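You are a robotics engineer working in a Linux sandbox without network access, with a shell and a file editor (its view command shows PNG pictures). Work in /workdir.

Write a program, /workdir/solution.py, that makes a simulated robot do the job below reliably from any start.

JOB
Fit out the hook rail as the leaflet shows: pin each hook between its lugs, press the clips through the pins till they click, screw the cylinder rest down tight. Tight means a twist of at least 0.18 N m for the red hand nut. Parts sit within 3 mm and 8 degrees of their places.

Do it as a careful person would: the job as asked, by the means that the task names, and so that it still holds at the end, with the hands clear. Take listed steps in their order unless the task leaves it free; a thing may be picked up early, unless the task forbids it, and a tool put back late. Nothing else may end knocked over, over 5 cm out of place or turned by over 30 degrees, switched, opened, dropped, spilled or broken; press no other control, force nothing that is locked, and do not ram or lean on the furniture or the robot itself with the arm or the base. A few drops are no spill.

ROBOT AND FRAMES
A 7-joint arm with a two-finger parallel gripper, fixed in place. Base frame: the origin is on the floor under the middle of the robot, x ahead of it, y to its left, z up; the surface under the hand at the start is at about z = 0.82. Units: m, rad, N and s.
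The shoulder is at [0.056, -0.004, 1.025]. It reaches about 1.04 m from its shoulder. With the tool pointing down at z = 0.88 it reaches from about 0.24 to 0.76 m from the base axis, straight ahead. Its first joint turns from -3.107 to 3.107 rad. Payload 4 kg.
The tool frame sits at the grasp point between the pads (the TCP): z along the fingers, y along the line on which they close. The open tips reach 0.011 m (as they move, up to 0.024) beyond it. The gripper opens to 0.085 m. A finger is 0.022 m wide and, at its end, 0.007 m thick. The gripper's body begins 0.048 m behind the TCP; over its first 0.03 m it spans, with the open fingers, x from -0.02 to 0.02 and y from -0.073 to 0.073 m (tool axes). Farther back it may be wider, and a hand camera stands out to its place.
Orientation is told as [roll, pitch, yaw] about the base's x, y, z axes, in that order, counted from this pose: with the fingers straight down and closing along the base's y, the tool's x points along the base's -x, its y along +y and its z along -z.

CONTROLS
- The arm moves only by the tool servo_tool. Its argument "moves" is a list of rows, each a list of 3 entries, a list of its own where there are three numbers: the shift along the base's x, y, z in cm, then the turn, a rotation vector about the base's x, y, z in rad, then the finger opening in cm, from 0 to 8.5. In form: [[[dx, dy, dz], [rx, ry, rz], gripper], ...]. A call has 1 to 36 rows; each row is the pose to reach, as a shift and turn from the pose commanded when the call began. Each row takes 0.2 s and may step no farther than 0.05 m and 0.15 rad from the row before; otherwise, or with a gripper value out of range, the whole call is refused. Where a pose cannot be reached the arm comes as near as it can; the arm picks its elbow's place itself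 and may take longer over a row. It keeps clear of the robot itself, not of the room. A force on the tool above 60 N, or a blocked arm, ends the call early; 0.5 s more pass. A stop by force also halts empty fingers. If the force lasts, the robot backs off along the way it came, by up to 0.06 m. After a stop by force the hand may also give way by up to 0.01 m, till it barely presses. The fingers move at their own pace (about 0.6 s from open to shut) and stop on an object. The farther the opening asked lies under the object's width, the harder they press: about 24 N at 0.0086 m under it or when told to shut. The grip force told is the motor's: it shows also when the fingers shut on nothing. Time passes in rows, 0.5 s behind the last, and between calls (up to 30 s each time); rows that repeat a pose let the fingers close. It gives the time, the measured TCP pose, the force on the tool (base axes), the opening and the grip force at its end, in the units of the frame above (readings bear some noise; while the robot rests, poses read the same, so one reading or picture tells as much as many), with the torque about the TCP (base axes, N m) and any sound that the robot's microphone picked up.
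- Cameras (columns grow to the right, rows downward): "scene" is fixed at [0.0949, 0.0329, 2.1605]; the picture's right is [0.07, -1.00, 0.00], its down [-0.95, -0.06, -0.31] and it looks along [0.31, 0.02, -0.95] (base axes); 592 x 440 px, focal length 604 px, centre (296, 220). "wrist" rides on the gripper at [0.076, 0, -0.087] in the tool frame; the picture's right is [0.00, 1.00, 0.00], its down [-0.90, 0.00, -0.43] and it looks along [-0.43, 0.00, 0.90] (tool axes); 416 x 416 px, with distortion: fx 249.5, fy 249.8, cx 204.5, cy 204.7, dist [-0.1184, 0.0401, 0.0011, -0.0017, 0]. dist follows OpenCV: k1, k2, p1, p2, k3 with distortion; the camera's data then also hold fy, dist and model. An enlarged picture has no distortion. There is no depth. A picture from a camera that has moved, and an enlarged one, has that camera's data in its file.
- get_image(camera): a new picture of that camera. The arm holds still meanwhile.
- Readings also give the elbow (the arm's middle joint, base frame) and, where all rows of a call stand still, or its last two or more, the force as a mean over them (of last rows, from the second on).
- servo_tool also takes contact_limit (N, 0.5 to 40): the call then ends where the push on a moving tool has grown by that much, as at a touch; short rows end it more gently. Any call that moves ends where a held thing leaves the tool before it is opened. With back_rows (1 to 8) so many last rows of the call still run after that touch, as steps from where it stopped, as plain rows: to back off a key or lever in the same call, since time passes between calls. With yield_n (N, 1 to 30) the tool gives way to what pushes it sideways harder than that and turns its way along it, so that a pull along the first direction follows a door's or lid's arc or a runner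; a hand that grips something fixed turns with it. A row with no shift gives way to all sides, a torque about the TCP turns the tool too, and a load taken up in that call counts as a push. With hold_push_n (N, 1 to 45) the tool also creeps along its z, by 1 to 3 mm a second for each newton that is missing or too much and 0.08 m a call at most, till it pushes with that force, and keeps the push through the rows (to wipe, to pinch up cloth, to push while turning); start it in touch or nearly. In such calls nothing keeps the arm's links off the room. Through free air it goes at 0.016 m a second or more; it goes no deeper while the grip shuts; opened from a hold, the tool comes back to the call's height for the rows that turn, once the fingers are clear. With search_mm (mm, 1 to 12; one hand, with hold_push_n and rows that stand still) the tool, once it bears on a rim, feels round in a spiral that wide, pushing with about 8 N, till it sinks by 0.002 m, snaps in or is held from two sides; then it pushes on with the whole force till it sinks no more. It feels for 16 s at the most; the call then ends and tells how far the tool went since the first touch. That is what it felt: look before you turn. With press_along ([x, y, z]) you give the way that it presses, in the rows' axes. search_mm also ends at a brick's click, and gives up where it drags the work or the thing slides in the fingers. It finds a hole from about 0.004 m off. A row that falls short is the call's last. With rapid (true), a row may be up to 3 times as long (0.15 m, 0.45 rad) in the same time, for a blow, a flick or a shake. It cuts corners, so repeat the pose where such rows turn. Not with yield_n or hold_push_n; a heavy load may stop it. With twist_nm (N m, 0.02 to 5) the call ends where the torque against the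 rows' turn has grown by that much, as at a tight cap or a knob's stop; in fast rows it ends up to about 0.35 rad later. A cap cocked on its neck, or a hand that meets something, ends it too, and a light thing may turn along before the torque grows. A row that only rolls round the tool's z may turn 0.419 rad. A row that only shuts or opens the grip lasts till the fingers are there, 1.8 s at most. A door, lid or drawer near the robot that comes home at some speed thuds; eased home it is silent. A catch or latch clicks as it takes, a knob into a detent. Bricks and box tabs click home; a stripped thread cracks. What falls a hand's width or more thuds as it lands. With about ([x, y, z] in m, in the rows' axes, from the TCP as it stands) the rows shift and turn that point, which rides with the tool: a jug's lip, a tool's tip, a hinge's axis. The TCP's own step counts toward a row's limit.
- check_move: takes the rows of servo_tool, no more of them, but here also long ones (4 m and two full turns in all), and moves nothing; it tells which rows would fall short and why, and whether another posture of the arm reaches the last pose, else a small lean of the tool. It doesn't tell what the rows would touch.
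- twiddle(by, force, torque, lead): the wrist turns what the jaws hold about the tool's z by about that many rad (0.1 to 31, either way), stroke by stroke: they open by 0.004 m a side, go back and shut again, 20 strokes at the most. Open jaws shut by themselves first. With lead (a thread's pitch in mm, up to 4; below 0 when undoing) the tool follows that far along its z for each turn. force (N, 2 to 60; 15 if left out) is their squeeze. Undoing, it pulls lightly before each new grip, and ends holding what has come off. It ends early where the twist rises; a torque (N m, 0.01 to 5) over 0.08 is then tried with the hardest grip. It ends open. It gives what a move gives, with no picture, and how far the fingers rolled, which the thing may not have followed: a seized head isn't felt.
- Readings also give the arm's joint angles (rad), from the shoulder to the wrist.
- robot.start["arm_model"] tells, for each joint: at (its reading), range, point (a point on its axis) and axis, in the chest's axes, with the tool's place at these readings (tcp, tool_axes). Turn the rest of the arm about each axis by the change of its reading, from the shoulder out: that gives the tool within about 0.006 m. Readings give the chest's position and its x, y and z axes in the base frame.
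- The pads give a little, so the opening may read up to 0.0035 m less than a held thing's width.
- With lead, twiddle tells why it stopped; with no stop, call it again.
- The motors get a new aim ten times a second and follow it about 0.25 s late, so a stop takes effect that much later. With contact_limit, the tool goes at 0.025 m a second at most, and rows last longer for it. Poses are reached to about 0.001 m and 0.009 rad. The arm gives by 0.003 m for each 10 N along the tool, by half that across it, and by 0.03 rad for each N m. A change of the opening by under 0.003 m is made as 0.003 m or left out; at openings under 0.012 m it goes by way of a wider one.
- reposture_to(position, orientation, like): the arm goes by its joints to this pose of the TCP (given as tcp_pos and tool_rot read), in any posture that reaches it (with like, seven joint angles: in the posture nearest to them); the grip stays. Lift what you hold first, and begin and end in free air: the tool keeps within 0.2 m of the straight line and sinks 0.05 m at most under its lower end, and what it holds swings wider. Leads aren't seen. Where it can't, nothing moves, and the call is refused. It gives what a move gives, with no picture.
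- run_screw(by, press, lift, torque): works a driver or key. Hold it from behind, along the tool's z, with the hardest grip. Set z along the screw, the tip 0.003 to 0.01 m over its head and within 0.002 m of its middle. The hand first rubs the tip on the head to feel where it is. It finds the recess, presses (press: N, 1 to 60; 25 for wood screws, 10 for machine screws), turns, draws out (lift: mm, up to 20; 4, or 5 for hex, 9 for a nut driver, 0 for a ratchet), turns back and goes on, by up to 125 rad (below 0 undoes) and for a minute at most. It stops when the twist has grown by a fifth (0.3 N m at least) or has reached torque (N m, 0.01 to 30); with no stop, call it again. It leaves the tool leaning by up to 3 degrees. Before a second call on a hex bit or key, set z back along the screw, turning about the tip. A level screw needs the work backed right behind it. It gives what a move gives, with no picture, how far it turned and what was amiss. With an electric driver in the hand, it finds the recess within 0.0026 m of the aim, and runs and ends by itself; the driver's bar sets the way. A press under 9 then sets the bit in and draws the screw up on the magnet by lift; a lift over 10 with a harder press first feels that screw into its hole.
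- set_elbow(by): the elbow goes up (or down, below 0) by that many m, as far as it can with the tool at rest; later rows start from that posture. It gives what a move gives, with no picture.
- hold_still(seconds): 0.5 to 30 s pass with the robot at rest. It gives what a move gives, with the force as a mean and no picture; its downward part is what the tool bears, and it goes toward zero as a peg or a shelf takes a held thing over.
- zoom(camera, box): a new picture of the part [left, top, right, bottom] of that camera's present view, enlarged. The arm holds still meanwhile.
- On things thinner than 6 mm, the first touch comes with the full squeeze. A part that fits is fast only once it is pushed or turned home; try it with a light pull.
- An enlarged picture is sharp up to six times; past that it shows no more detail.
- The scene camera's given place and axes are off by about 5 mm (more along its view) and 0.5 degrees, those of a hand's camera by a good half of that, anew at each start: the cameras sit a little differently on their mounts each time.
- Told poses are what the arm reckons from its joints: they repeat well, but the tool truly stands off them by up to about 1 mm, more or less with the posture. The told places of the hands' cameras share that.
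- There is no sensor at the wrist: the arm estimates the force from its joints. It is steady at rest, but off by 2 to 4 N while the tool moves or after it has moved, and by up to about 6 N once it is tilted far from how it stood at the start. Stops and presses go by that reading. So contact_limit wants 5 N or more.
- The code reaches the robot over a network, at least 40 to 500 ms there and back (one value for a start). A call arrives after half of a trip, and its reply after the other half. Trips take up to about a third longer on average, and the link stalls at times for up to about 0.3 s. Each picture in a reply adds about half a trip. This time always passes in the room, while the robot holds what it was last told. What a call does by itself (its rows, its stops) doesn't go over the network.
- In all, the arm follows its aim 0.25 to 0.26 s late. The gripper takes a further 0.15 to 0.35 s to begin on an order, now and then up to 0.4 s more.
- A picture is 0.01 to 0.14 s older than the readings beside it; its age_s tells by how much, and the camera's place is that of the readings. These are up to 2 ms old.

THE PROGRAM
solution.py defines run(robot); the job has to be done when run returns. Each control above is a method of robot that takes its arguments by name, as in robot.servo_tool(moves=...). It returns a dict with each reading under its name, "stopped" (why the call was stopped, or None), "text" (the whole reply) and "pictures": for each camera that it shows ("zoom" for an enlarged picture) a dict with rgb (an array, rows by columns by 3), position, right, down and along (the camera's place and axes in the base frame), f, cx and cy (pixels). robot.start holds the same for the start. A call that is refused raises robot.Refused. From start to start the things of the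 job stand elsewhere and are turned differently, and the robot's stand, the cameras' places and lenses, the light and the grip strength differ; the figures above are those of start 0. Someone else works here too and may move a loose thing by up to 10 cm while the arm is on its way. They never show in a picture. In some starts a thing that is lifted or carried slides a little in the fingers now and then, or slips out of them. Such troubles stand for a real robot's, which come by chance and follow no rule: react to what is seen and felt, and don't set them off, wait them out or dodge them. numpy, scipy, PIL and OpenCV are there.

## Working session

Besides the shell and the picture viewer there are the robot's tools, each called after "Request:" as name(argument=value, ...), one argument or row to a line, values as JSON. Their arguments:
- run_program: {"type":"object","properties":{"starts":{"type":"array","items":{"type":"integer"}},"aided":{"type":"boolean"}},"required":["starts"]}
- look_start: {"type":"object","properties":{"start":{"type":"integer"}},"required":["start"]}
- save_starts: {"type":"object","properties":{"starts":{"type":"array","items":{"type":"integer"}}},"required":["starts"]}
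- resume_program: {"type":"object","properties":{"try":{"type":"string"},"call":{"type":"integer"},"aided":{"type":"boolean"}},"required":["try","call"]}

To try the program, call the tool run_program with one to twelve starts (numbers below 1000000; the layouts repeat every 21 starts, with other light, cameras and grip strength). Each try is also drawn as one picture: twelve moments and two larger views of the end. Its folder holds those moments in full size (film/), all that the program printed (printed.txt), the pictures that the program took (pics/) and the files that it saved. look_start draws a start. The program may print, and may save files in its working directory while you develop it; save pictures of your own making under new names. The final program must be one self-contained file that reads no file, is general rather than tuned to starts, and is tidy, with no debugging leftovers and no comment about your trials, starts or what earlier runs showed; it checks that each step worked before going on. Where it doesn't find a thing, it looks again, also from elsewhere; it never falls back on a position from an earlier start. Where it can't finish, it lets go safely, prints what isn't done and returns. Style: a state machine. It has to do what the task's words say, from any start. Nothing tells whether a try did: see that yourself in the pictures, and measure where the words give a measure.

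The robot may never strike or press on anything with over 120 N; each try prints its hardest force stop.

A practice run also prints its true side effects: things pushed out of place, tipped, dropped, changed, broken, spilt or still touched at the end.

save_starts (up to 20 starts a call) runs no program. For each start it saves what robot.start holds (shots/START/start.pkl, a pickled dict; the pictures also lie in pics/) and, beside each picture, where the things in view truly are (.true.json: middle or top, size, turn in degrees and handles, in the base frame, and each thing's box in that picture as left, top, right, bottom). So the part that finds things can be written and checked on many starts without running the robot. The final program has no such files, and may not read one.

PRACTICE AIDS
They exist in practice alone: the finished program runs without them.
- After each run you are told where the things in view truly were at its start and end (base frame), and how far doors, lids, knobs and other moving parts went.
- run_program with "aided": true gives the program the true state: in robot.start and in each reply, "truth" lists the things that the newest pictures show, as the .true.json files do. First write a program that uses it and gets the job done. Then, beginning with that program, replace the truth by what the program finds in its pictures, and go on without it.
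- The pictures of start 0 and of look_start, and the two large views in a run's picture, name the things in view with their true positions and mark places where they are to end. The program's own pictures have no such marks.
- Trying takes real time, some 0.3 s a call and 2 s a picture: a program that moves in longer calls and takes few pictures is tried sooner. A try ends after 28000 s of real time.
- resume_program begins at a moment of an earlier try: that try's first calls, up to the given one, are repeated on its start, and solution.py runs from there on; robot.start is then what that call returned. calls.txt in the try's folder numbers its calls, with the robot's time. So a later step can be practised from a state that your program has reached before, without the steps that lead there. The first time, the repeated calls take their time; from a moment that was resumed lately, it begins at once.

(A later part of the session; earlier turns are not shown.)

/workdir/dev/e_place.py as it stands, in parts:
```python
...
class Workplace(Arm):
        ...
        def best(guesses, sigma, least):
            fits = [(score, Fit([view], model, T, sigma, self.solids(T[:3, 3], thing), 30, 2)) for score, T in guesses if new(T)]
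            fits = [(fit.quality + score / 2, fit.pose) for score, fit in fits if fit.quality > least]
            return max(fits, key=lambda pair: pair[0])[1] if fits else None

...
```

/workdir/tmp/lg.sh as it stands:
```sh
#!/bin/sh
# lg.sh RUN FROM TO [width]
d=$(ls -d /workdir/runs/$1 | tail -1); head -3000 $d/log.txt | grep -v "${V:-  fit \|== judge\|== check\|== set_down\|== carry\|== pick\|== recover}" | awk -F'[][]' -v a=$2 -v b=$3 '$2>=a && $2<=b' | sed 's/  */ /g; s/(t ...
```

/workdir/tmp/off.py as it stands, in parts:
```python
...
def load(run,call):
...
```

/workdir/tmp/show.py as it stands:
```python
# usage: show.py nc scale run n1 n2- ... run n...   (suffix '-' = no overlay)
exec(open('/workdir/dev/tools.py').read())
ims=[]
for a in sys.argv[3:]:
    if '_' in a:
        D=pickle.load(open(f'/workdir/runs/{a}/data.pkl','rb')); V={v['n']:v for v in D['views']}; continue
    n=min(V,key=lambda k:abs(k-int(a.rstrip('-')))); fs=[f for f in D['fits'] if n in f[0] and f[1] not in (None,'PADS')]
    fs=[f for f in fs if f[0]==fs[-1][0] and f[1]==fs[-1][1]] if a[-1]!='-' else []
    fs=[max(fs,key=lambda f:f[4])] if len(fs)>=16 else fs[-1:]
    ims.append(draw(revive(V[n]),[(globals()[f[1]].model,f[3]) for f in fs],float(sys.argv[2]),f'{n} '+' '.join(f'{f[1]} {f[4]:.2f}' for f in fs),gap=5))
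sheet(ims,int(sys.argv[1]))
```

```bash
cd /workdir; for s in 0 7 9 10; do echo "--- $s"; V="  fit \|== \|hold change\|call \|part vs" tmp/lg.sh "030_start$s" 40 900 140; done
```

```text
--- 0
[47] DROPPED cylinder hook at [ 616.96 188.88 1004.13] None
[48] !! TROUBLE the arm stopped (the held thing left the tool)
[68] seat miss [ 0.12 0.76 -0.38 0.03 0.02 0.08] fitted True
[75] seat miss [ 594.08 -147.14 842.36 0.75 0. 4.79] fitted False
[75] grasp [[-4.9, 0.0, 0.0], 22.0, 1.7, 0, 0, -3, 10, 3] gap 34 slant 3 0.2 s
[86] DROPPED left pin at [ 617.07 190.12 1035.67] thud
[87] !! TROUBLE the arm stopped (the held thing left the tool)
[97] seat miss [ 410.51 217.89 825.86 0.31 2.06 -140.49] fitted False
[97] grasp [[-4.9, 0.0, 0.0], 22.0, 1.0, 0, 0, -3, 10, 4.5] gap 34 slant 1 0.1 s
[130] seat miss [-0.27 -0.23 -0.66 -3.25 0.14 -0.01] fitted True
[137] seat miss [ 595.31 -257.41 828.02 -2.35 -0.58 -85.31] fitted False
[137] grasp [[0.0, 9.4, 37.8], 21.3, 0.1, 180, 0, -7, 8, 15] gap 33 slant 7 0.0 s
[145] DROPPED left clip at [ 607.72 -265.52 899.99] None
[146] !! TROUBLE the arm stopped (the held thing left the tool)
[168] seat miss [-1.02 -1.12 -1.01 -5.63 -0.61 4.21] fitted False
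[168] grasp [[0.0, 9.4, 37.8], 21.3, 0.1, 180, 0, -7, 8, 15] gap 33 slant 9 0.0 s
[196] seat miss [-1.04 0.45 -0.19 -2.24 -0.03 -0.16] fitted True
[204] seat miss [ 576.72 399.18 840.26 0.15 -0.11 -122.29] fitted False
[204] grasp [[0, -5, 37], 12, 0.0, -90, ('lean', 0), ('depth', 21)] gap 24 slant 0 0.0 s
[216] DROPPED hose hook at [540.23 -18.77 980.97] None
[217] !! TROUBLE the arm stopped (the held thing left the tool)
[310] joints [ 0.05 0.63 1.07 1.46 -0.56 1.38 -1. ] -> [-0.28 0.48 0.45 1.45 -0.22 1.26 -1.3 ] model [-0.55 0.47 0. 1.43 -0. 1.24 -1.5 ]
[314] !! TROUBLE the hose hook was not found
[396] joints [-1.72 0.68 -0.93 1.39 -0.27 1.33 1.65] -> [-1.4 0.53 -0.29 1.4 -0.62 1.47 1.94] model [-1.2 0.51 0. 1.41 -0.75 1.54 2.02]
[433] !! TROUBLE the hose hook was not found
[433] GIVEN UP hose hook
[440] seat miss [440.92 81.88 819.6 -0.04 -0.1 58.29] fitted False
[440] grasp [[0.0, -33.9, 12.0], 3.2, 0.0, 180, ('lean', 0), ('depth', 6.5)] gap 15 slant 0 0.0 s
[453] DROPPED cylinder rest at [547.11 77.3 944.81] None
[454] !! TROUBLE the arm stopped (the held thing left the tool)
[497] !! TROUBLE the cylinder rest was not found
[542] !! TROUBLE the cylinder rest was not found
[542] GIVEN UP cylinder rest
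--- 7
[45] DROPPED cylinder hook at [ 302.15 499.47 1009.53] None
[46] !! TROUBLE the arm stopped (the held thing left the tool)
[117] !! TROUBLE the cylinder hook was not found
[198] joints [ 0.23 0.81 1.46 1.46 -0.81 1.57 -0.63] -> [-0.44 0.46 0.09 1.43 -0.04 1.26 -1.28] model [-0.51 0.45 0. 1.44 -0. 1.25 -1.31]
[207] !! TROUBLE the cylinder hook was not found
[207] GIVEN UP cylinder hook
[217] seat miss [159.77 632.31 840.87 -0.15 -0.01 -12.2 ] fitted False
[217] grasp [[0, -5, 37], 12, 0.0, -90, ('lean', 0), ('depth', 21)] gap 24 slant 0 0.0 s
[229] DROPPED hose hook at [425.94 332.55 979.93] None
[230] !! TROUBLE the arm stopped (the held thing left the tool)
[251] joints [ 0.14 0.12 -0.91 1.52 0.12 1.28 -0.1 ] -> [ 0.14 0.12 -0.91 1.52 0.12 1.28 -0.1 ] model [ 0.96 0.04 0. 1.56 0. 1.27 -0. ]
[260] joints [-0.16 0.59 -1.04 1.1 0.5 1.69 1.41] -> [ 0.07 0.46 -0.5 1.11 0.21 1.61 1.62] model [ 0.35 0.4 0. 1.15 -0. 1.59 1.78]
[310] !! TROUBLE the hose hook was not found
[366] !! TROUBLE the hose hook was not found
[366] GIVEN UP hose hook
[375] seat miss [194.86 424.49 819.17 -0.02 0.1 -29.87] fitted False
[375] grasp [[0.0, -33.9, 12.0], 3.2, 0.0, 0, ('lean', 0), ('depth', 6.5)] gap 15 slant 0 0.0 s
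[380] !! TROUBLE the fingers met something on their way to the cylinder rest
[388] seat miss [194.63 424.52 819.86 -0.24 0.19 -29.94] fitted False
[388] grasp [[0.0, -33.9, 12.0], 3.2, 0.0, 0, ('lean', 0), ('depth', 6.5)] gap 15 slant 0 0.0 s
[393] !! TROUBLE the fingers met something on their way to the cylinder rest
[398] joints [ 0.24 0.28 -0.98 1.41 -0.02 1.46 1.15] -> [ 0.39 0.23 -0.74 1.41 -0.1 1.46 1.23] model [ 0.97 0.15 0. 1.44 -0.27 1.49 1.37]
[402] seat miss [194.82 424.48 819.61 -0.11 0.24 -29.91] fitted False
[402] grasp [[0.0, -33.9, 12.0], 3.2, 0.0, 0, ('lean', 0), ('depth', 6.5)] gap 15 slant 0 0.0 s
[407] !! TROUBLE the fingers met something on their way to the cylinder rest
[408] GIVEN UP cylinder rest
--- 9
[45] DROPPED cylinder hook at [ 300.72 498.75 1004.89] None
[46] !! TROUBLE the arm stopped (the held thing left the tool)
[59] seat miss [221.96 582.8 825.32 87.24 -89.72 129.03] fitted False
[59] grasp [[0, -13, 52], 35.9, 3.0, 180, 0, -90, 0, 4.5] gap 43 slant 0 0.1 s
[73] goal cost 20
[78] goal cost 20
[83] goal cost 20
[85] !! TROUBLE the arm stopped (stopped in row 4: the held thing left the tool)
[106] seat miss [ 25.46 473.22 825.61 80.97 -89.63 132.28] fitted False
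[106] grasp [[0, -13, 52], 35.9, 3.5, 180, 0, -55, 8, 3] gap 48 slant 35 0.1 s
[111] joints [ 1. 1.13 -1.03 0.81 0.34 1.81 1.98] -> [ 1.21 0.96 -0.24 0.83 -0.24 1.79 2.31] model [ 1.31 0.96 0. 0.81 -0.4 1.83 2.39]
[113] !! TROUBLE the cylinder hook is no longer where it was
[133] seat miss [ 19.86 548.02 825.49 152.56 -89.89 61.69] fitted False
[133] grasp [[0, 0, 0], 26, 3.0, 0, 0, 90, 0, 4.5] gap 38 slant 0 0.1 s
[144] goal cost 20
[148] goal cost 20
[163] seat miss [ 27.43 469.08 825.24 -113.48 -89.58 -31.86] fitted False
[163] grasp [[0, -13, 52], 35.9, 3.5, 180, 0, -55, 8, 3] gap 48 slant 35 0.1 s
[168] joints [ 0.99 1.15 -1.09 0.81 0.39 1.82 1.99] -> [ 1.31 0.95 0.04 0.84 -0.41 1.83 2.46] model [ 1.31 0.96 0. 0.82 -0.4 1.84 2.43]
[173] !! TROUBLE the arm stopped (stopped in row 6: the held thing left the tool)
[193] seat miss [ 29.18 469.08 825.16 122.77 -89.63 92.3 ] fitted False
[193] grasp [[0, -13, 52], 35.9, 3.5, 180, 0, -55, 8, 3] gap 48 slant 35 0.2 s
[198] joints [ 1.01 1.14 -1.06 0.8 0.37 1.83 2. ] -> [ 1.21 0.98 -0.26 0.81 -0.21 1.81 2.34] model [ 1.31 0.97 0. 0.79 -0.39 1.85 2.42]
[233] seat miss [ 0.29 0.13 -0.24 0.22 -0.19 -1.65] fitted True
[239] joints [ 0.97 0.61 1.23 1.89 -1.21 0.97 -1.72] -> [ 0.58 0.4 0.57 1.88 -0.85 0.63 -1.98] model [ 0.17 0.36 0. 1.87 -0.47 0.49 -2.33]
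[241] seat miss [598.59 167.7 842.67 1.97 0.26 35.14] fitted False
[241] grasp [[-4.9, 0.0, 0.0], 22.0, 1.0, 0, 0, -3, 10, 4.5] gap 29 slant 3 0.3 s
[253] DROPPED left pin at [ 496.94 265.39 1033.07] thud
[254] !! TROUBLE the arm stopped (the held thing left the tool)
[279] seat miss [493.45 224.45 825.63 -0.94 2.38 109.07] fitted False
[279] grasp [[-4.9, 0.0, 0.0], 22.0, 1.0, 0, 0, -3, 10, 4.5] gap 29 slant 1 0.2 s
[312] seat miss [-0.68 0.35 -0.14 -4.87 0.17 0.16] fitted True
[319] seat miss [623.48 118.11 827.63 -2.35 -0.4 -55.07] fitted False
[319] grasp [[0.0, 9.4, 37.8], 21.3, 0.1, 180, 0, -7, 8, 15] gap 33 slant 7 0.0 s
[335] DROPPED left clip at [340.7 473.08 969.38] None
[336] !! TROUBLE the arm stopped (the held thing left the tool)
[357] !! TROUBLE the left clip was not found
[379] !! TROUBLE the left clip was not found
[379] GIVEN UP left clip
[393] seat miss [118.94 634.53 840.65 0.04 -0.37 -32.86] fitted False
[393] grasp [[0, -5, 37], 12, 0.0, -90, ('lean', 0), ('depth', 21)] gap 24 slant 0 0.0 s
[400] DROPPED hose hook at [115.83 630.37 907.61] None
[401] !! TROUBLE the arm stopped (the held thing left the tool)
[478] !! TROUBLE there is no place from which to look at the hose hook
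[480] !! TROUBLE there is no place from which to look at the hose hook
[480] GIVEN UP hose hook
[487] seat miss [177.19 382.23 819.2 0.02 -0.21 97.15] fitted False
[487] grasp [[0.0, -33.9, 12.0], 3.2, 0.0, 0, ('lean', 0), ('depth', 6.5)] gap 15 slant 0 0.0 s
[498] DROPPED cylinder rest at [316.96 371.64 939.24] thud
[499] !! TROUBLE the arm stopped (the held thing left the tool)
[509] seat miss [ 356.07 366.01 819.5 -0.01 0.07 -100.5 ] fitted False
[509] grasp [[0.0, -33.9, 12.0], 3.2, 0.0, 0, ('lean', 0), ('depth', 6.5)] gap 15 slant 0 0.0 s
[539] seat miss [ 0.55 -0.02 -0.52 -0.04 -0.27 0.69] fitted True
[546] seat miss [377.04 344.85 832.7 90.4 1.19 48.2 ] fitted False
[546] !! TROUBLE there is no way to take the hand nut
[553] seat miss [377.32 344.94 832.27 89.26 1.43 47.92] fitted False
[553] !! TROUBLE there is no way to take the hand nut
[562] seat miss [377.05 344.91 832.47 89.83 -0.27 48.32] fitted False
[562] !! TROUBLE there is no way to take the hand nut
[562] GIVEN UP hand nut
--- 10
[46] DROPPED cylinder hook at [ 520.52 367.06 1001.64] None
[47] !! TROUBLE the arm stopped (the held thing left the tool)
[66] seat miss [ 475.04 292.6 825.01 69.88 -89.63 -106.77] fitted False
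[66] grasp [[0, -13, 52], 35.9, 3.5, 180, 0, -45, 8, 3] gap 48 slant 45 0.2 s
[97] seat miss [-0.76 -0.01 -0.69 0.07 0.04 -0.86] fitted True
[104] seat miss [ 483.77 -216.28 842.21 0.52 0.09 0.12] fitted False
[104] grasp [[-4.9, 0.0, 0.0], 22.0, 1.0, 0, 0, -6, 10, 4.5] gap 29 slant 6 0.3 s
[107] joints [ 0.17 0.56 1.08 1.74 -0.63 1.13 -2.04] -> [-0.38 0.39 0.21 1.72 -0.17 0.96 -2.47] model [-0.52 0.39 0. 1.72 -0.07 0.95 -2.58]
[115] DROPPED left pin at [ 483.52 -143.74 1031.47] None
[116] !! TROUBLE the arm stopped (the held thing left the tool)
[126] seat miss [536.94 -99. 825.4 1.69 2.94 165.33] fitted False
[126] !! TROUBLE there is no way to take the left pin
[134] seat miss [537.29 -99.06 826.23 1.73 2.9 165.31] fitted False
[134] !! TROUBLE there is no way to take the left pin
[134] GIVEN UP left pin
[145] seat miss [ 552.4 426.06 839.94 0.04 -0.04 -111.17] fitted False
[145] grasp [[0, -5, 37], 12, 0.0, -90, ('lean', 0), ('depth', 21)] gap 24 slant 0 0.0 s
[157] DROPPED hose hook at [569.48 -20.39 979.75] None
[158] !! TROUBLE the arm stopped (the held thing left the tool)
[174] seat miss [-0.78 -0.29 -0.12 -0.26 -0.18 0.07] fitted True
[256] joints [ 0.2 0.77 -1.16 1.39 0.7 1.42 2.4 ] -> [ 0.72 0.5 -0.1 1.42 0.05 1.23 2.91] model [ 0.8 0.5 0. 1.41 -0. 1.23 2.94]
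[277] joints [-0.23 0.83 0.92 1.36 -0.94 1.71 -0.55] -> [-0.65 0.69 0.1 1.34 -0.51 1.43 -0.87] model [-0.7 0.69 0. 1.35 -0.45 1.4 -0.92]
[292] seat miss [ 488.91 -217.04 819.98 32.63 -3.3 -3.44] fitted False
[292] !! TROUBLE there is no way to take the right pin
[299] seat miss [ 489.53 -217.98 819.95 62.17 -4.2 -2.64] fitted False
[299] !! TROUBLE there is no way to take the right pin
[306] seat miss [ 490.2 -220.1 819.62 5.77 -4.94 -0.75] fitted False
[306] !! TROUBLE there is no way to take the right pin
[306] GIVEN UP right pin
[310] joints [-0.84 0.14 -1.07 1.89 -0.15 1.12 1.4 ] -> [-0.84 0.14 -1.07 1.89 -0.15 1.12 1.4 ] model [ 0.15 0.05 0. 1.91 -0.29 1.15 1.54]
[311] joints [-0.84 0.14 -1.07 1.89 -0.15 1.12 1.4 ] -> [-0.84 0.14 -1.07 1.89 -0.15 1.12 1.4 ] model [ 0.15 0.05 0. 1.91 -0.29 1.15 1.54]
[320] seat miss [364.15 157.87 819.7 -0.08 -0.31 166.41] fitted False
[320] grasp [[0.0, -33.9, 12.0], 3.2, 0.0, 0, ('lean', 0), ('depth', 6.5)] gap 15 slant 0 0.0 s
[330] DROPPED cylinder rest at [496.96 75.91 945.37] None
[331] !! TROUBLE the arm stopped (the held thing left the tool)
[342] seat miss [ 537.64 69.26 818.85 0.38 0.39 -100.35] fitted False
[342] grasp [[43.4, -40.4, 12.0], 3.2, 2.4, 163, ('lean', -30), ('depth', 2)] gap 15 slant 30 0.1 s
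[347] !! TROUBLE the cylinder rest is no longer where it was
[360] seat miss [ 481.21 65.22 819.2 -0.15 0.16 -100.64] fitted False
[360] grasp [[0.0, -33.9, 12.0], 3.2, 0.0, 0, ('lean', 0), ('depth', 6.5)] gap 15 slant 0 0.0 s
[370] joints [-0.42 0.59 -0.94 1.66 0.52 1.16 0.92] -> [-0.17 0.46 -0.51 1.67 0.26 1.07 1.16] model [0.19 0.41 0. 1.68 0.01 1.05 1.38]
[381] seat miss [-0.16 0.35 -0.66 -0.64 -0.33 0.54] fitted True
[388] seat miss [ 629.02 -242.95 819.06 0.36 0.17 -172.18] fitted False
[388] grasp [[0, 0, 14], 26.5, 0.0, 0, 0, 0, ('depth', 11)] gap 38 slant 0 0.5 s
[400] DROPPED hand nut at [556.29 80.19 943.85] None
[401] !! TROUBLE the arm stopped (the held thing left the tool)
[426] !! TROUBLE the hand nut was not found
[452] !! TROUBLE the hand nut was not found
[452] GIVEN UP hand nut
```

```bash
cd /workdir; cat > tmp/views.py <<'EOF'
import pickle,sys
D=pickle.load(open(f'/workdir/runs/{sys.argv[1]}/data.pkl','rb')); a,b=int(sys.argv[2]),int(sys.argv[3])
for v in D['views']:
    if a<=v['n']<=b:
        fs=[f for f in D['fits'] if v['n']==f[0][-1]]; best={}
        for f in fs: best[f[1]]=max(best.get(f[1],0),round(f[4],2))
        print(v['n'],'far' if v['pose'][2,3]>1.12 else 'near',best)
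EOF
python3 tmp/views.py 030_start0 217 260;  python3 tmp/views.py 030_start0 454 480; python3 tmp/views.py 030_start7 46 75; python3 tmp/views.py 030_start7 230 260; python3 tmp/views.py 030_start9 336 357;  python3 tmp/views.py 030_start9 401 430; python3 tmp/views.py 030_start10 401 420
```

```text
221 far {'REST': 0.92, 'NUT': 0.7, 'HOSE_HOOK': 0.6}
223 near {'HOSE_HOOK': 0.1}
225 far {'REST': 0.91, 'NUT': 0.66, 'HOSE_HOOK': 0.56}
227 near {'HOSE_HOOK': 0.1}
229 far {'REST': 0.91, 'NUT': 0.67, 'HOSE_HOOK': 0.59}
231 near {'HOSE_HOOK': 0.1}
233 far {'REST': 0.91, 'NUT': 0.67, 'HOSE_HOOK': 0.5}
235 near {'HOSE_HOOK': 0.24}
237 far {'REST': 0.78, 'HOSE_HOOK': 0.5}
239 near {'HOSE_HOOK': 0.2}
241 far {'REST': 0.8, 'HOSE_HOOK': 0.53}
244 near {'HOSE_HOOK': 0.22}
247 far {'REST': 0.8, 'HOSE_HOOK': 0.37}
249 far {'PIN_BLOCK': 0.72, 'NUT': 0.79, 'HOSE_HOOK': 0.53}
252 near {'HOSE_HOOK': 0.22}
255 far {'PIN_BLOCK': 0.72, 'NUT': 0.79, 'HOSE_HOOK': 0.43}
258 near {'HOSE_HOOK': 0.16}
459 far {'REST': 0.71}
461 near {'REST': 0.42}
467 near {'REST': 0.39}
469 far {}
471 far {}
476 far {}
50 far {'REST': 0.7, 'NUT': 0.72, 'CYLINDER_HOOK': 0.2}
52 near {'CYLINDER_HOOK': 0.17, 'HOSE_HOOK': 0.22}
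54 far {'REST': 0.71, 'NUT': 0.71, 'CYLINDER_HOOK': 0.17}
56 near {'CYLINDER_HOOK': 0.21, 'HOSE_HOOK': 0.24}
58 far {'REST': 0.71, 'NUT': 0.72, 'CYLINDER_HOOK': 0.55}
60 near {'CYLINDER_HOOK': 0.18, 'HOSE_HOOK': 0.18}
62 far {'REST': 0.75, 'NUT': 0.7, 'CYLINDER_HOOK': 0.43}
65 near {'CYLINDER_HOOK': 0.09, 'HOSE_HOOK': 0.11}
68 far {'REST': 0.74, 'NUT': 0.75, 'CYLINDER_HOOK': 0.53}
71 near {'CYLINDER_HOOK': 0.15, 'HOSE_HOOK': 0.16}
74 far {'REST': 0.74, 'NUT': 0.75, 'CYLINDER_HOOK': 0.38}
234 far {'NUT': 0.74, 'HOSE_HOOK': 0.57, 'PIN': 0.42}
236 near {'HOSE_HOOK': 0.07}
238 far {'NUT': 0.74, 'HOSE_HOOK': 0.66, 'PIN': 0.4}
241 near {'HOSE_HOOK': 0.13}
244 far {'NUT': 0.74, 'HOSE_HOOK': 0.23, 'PIN': 0.43}
246 far {'REST': 0.76, 'NUT': 0.75, 'HOSE_HOOK': 0.53}
248 near {'HOSE_HOOK': 0.16}
250 far {'REST': 0.74, 'NUT': 0.74, 'HOSE_HOOK': 0.42}
253 far {'PIN_BLOCK': 0.65, 'HOSE_HOOK': 0.56, 'PIN': 0.62}
255 near {'HOSE_HOOK': 0.19}
257 far {'PIN_BLOCK': 0.65, 'HOSE_HOOK': 0.38, 'PIN': 0.55}
340 far {'REST': 0.82, 'NUT': 0.78}
342 far {'REST': 0.92, 'NUT': 0.82}
344 far {'HOOK_BLOCK': 0.77}
349 far {'REST': 0.87}
351 far {'NUT': 0.76}
353 far {'REST': 0.89, 'NUT': 0.68}
355 far {'HOOK_BLOCK': 0.81}
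357 far {'REST': 0.86}
406 far {'HOOK_BLOCK': 0.7, 'HOSE_HOOK': 0.69}
411 near {'HOSE_HOOK': 0.21}
416 far {'HOOK_BLOCK': 0.69, 'HOSE_HOOK': 0.62}
419 near {'HOSE_HOOK': 0.3}
422 far {'HOOK_BLOCK': 0.69, 'HOSE_HOOK': 0.23}
424 near {'HOSE_HOOK': 0.18}
426 far {'HOOK_BLOCK': 0.69, 'HOSE_HOOK': 0.2}
429 near {'HOSE_HOOK': 0.22}
405 far {}
407 far {}
413 far {}
418 far {'PIN_BLOCK': 0.74}
420 far {}
```

```bash
cd /workdir; python3 tmp/show.py 4 0.9 030_start0 221 223 459 461 030_start7 50 58 246 248 030_start9 340- 406 411 546- 030_start10 126- 292 405- 407-
```

```text
(no output)
```

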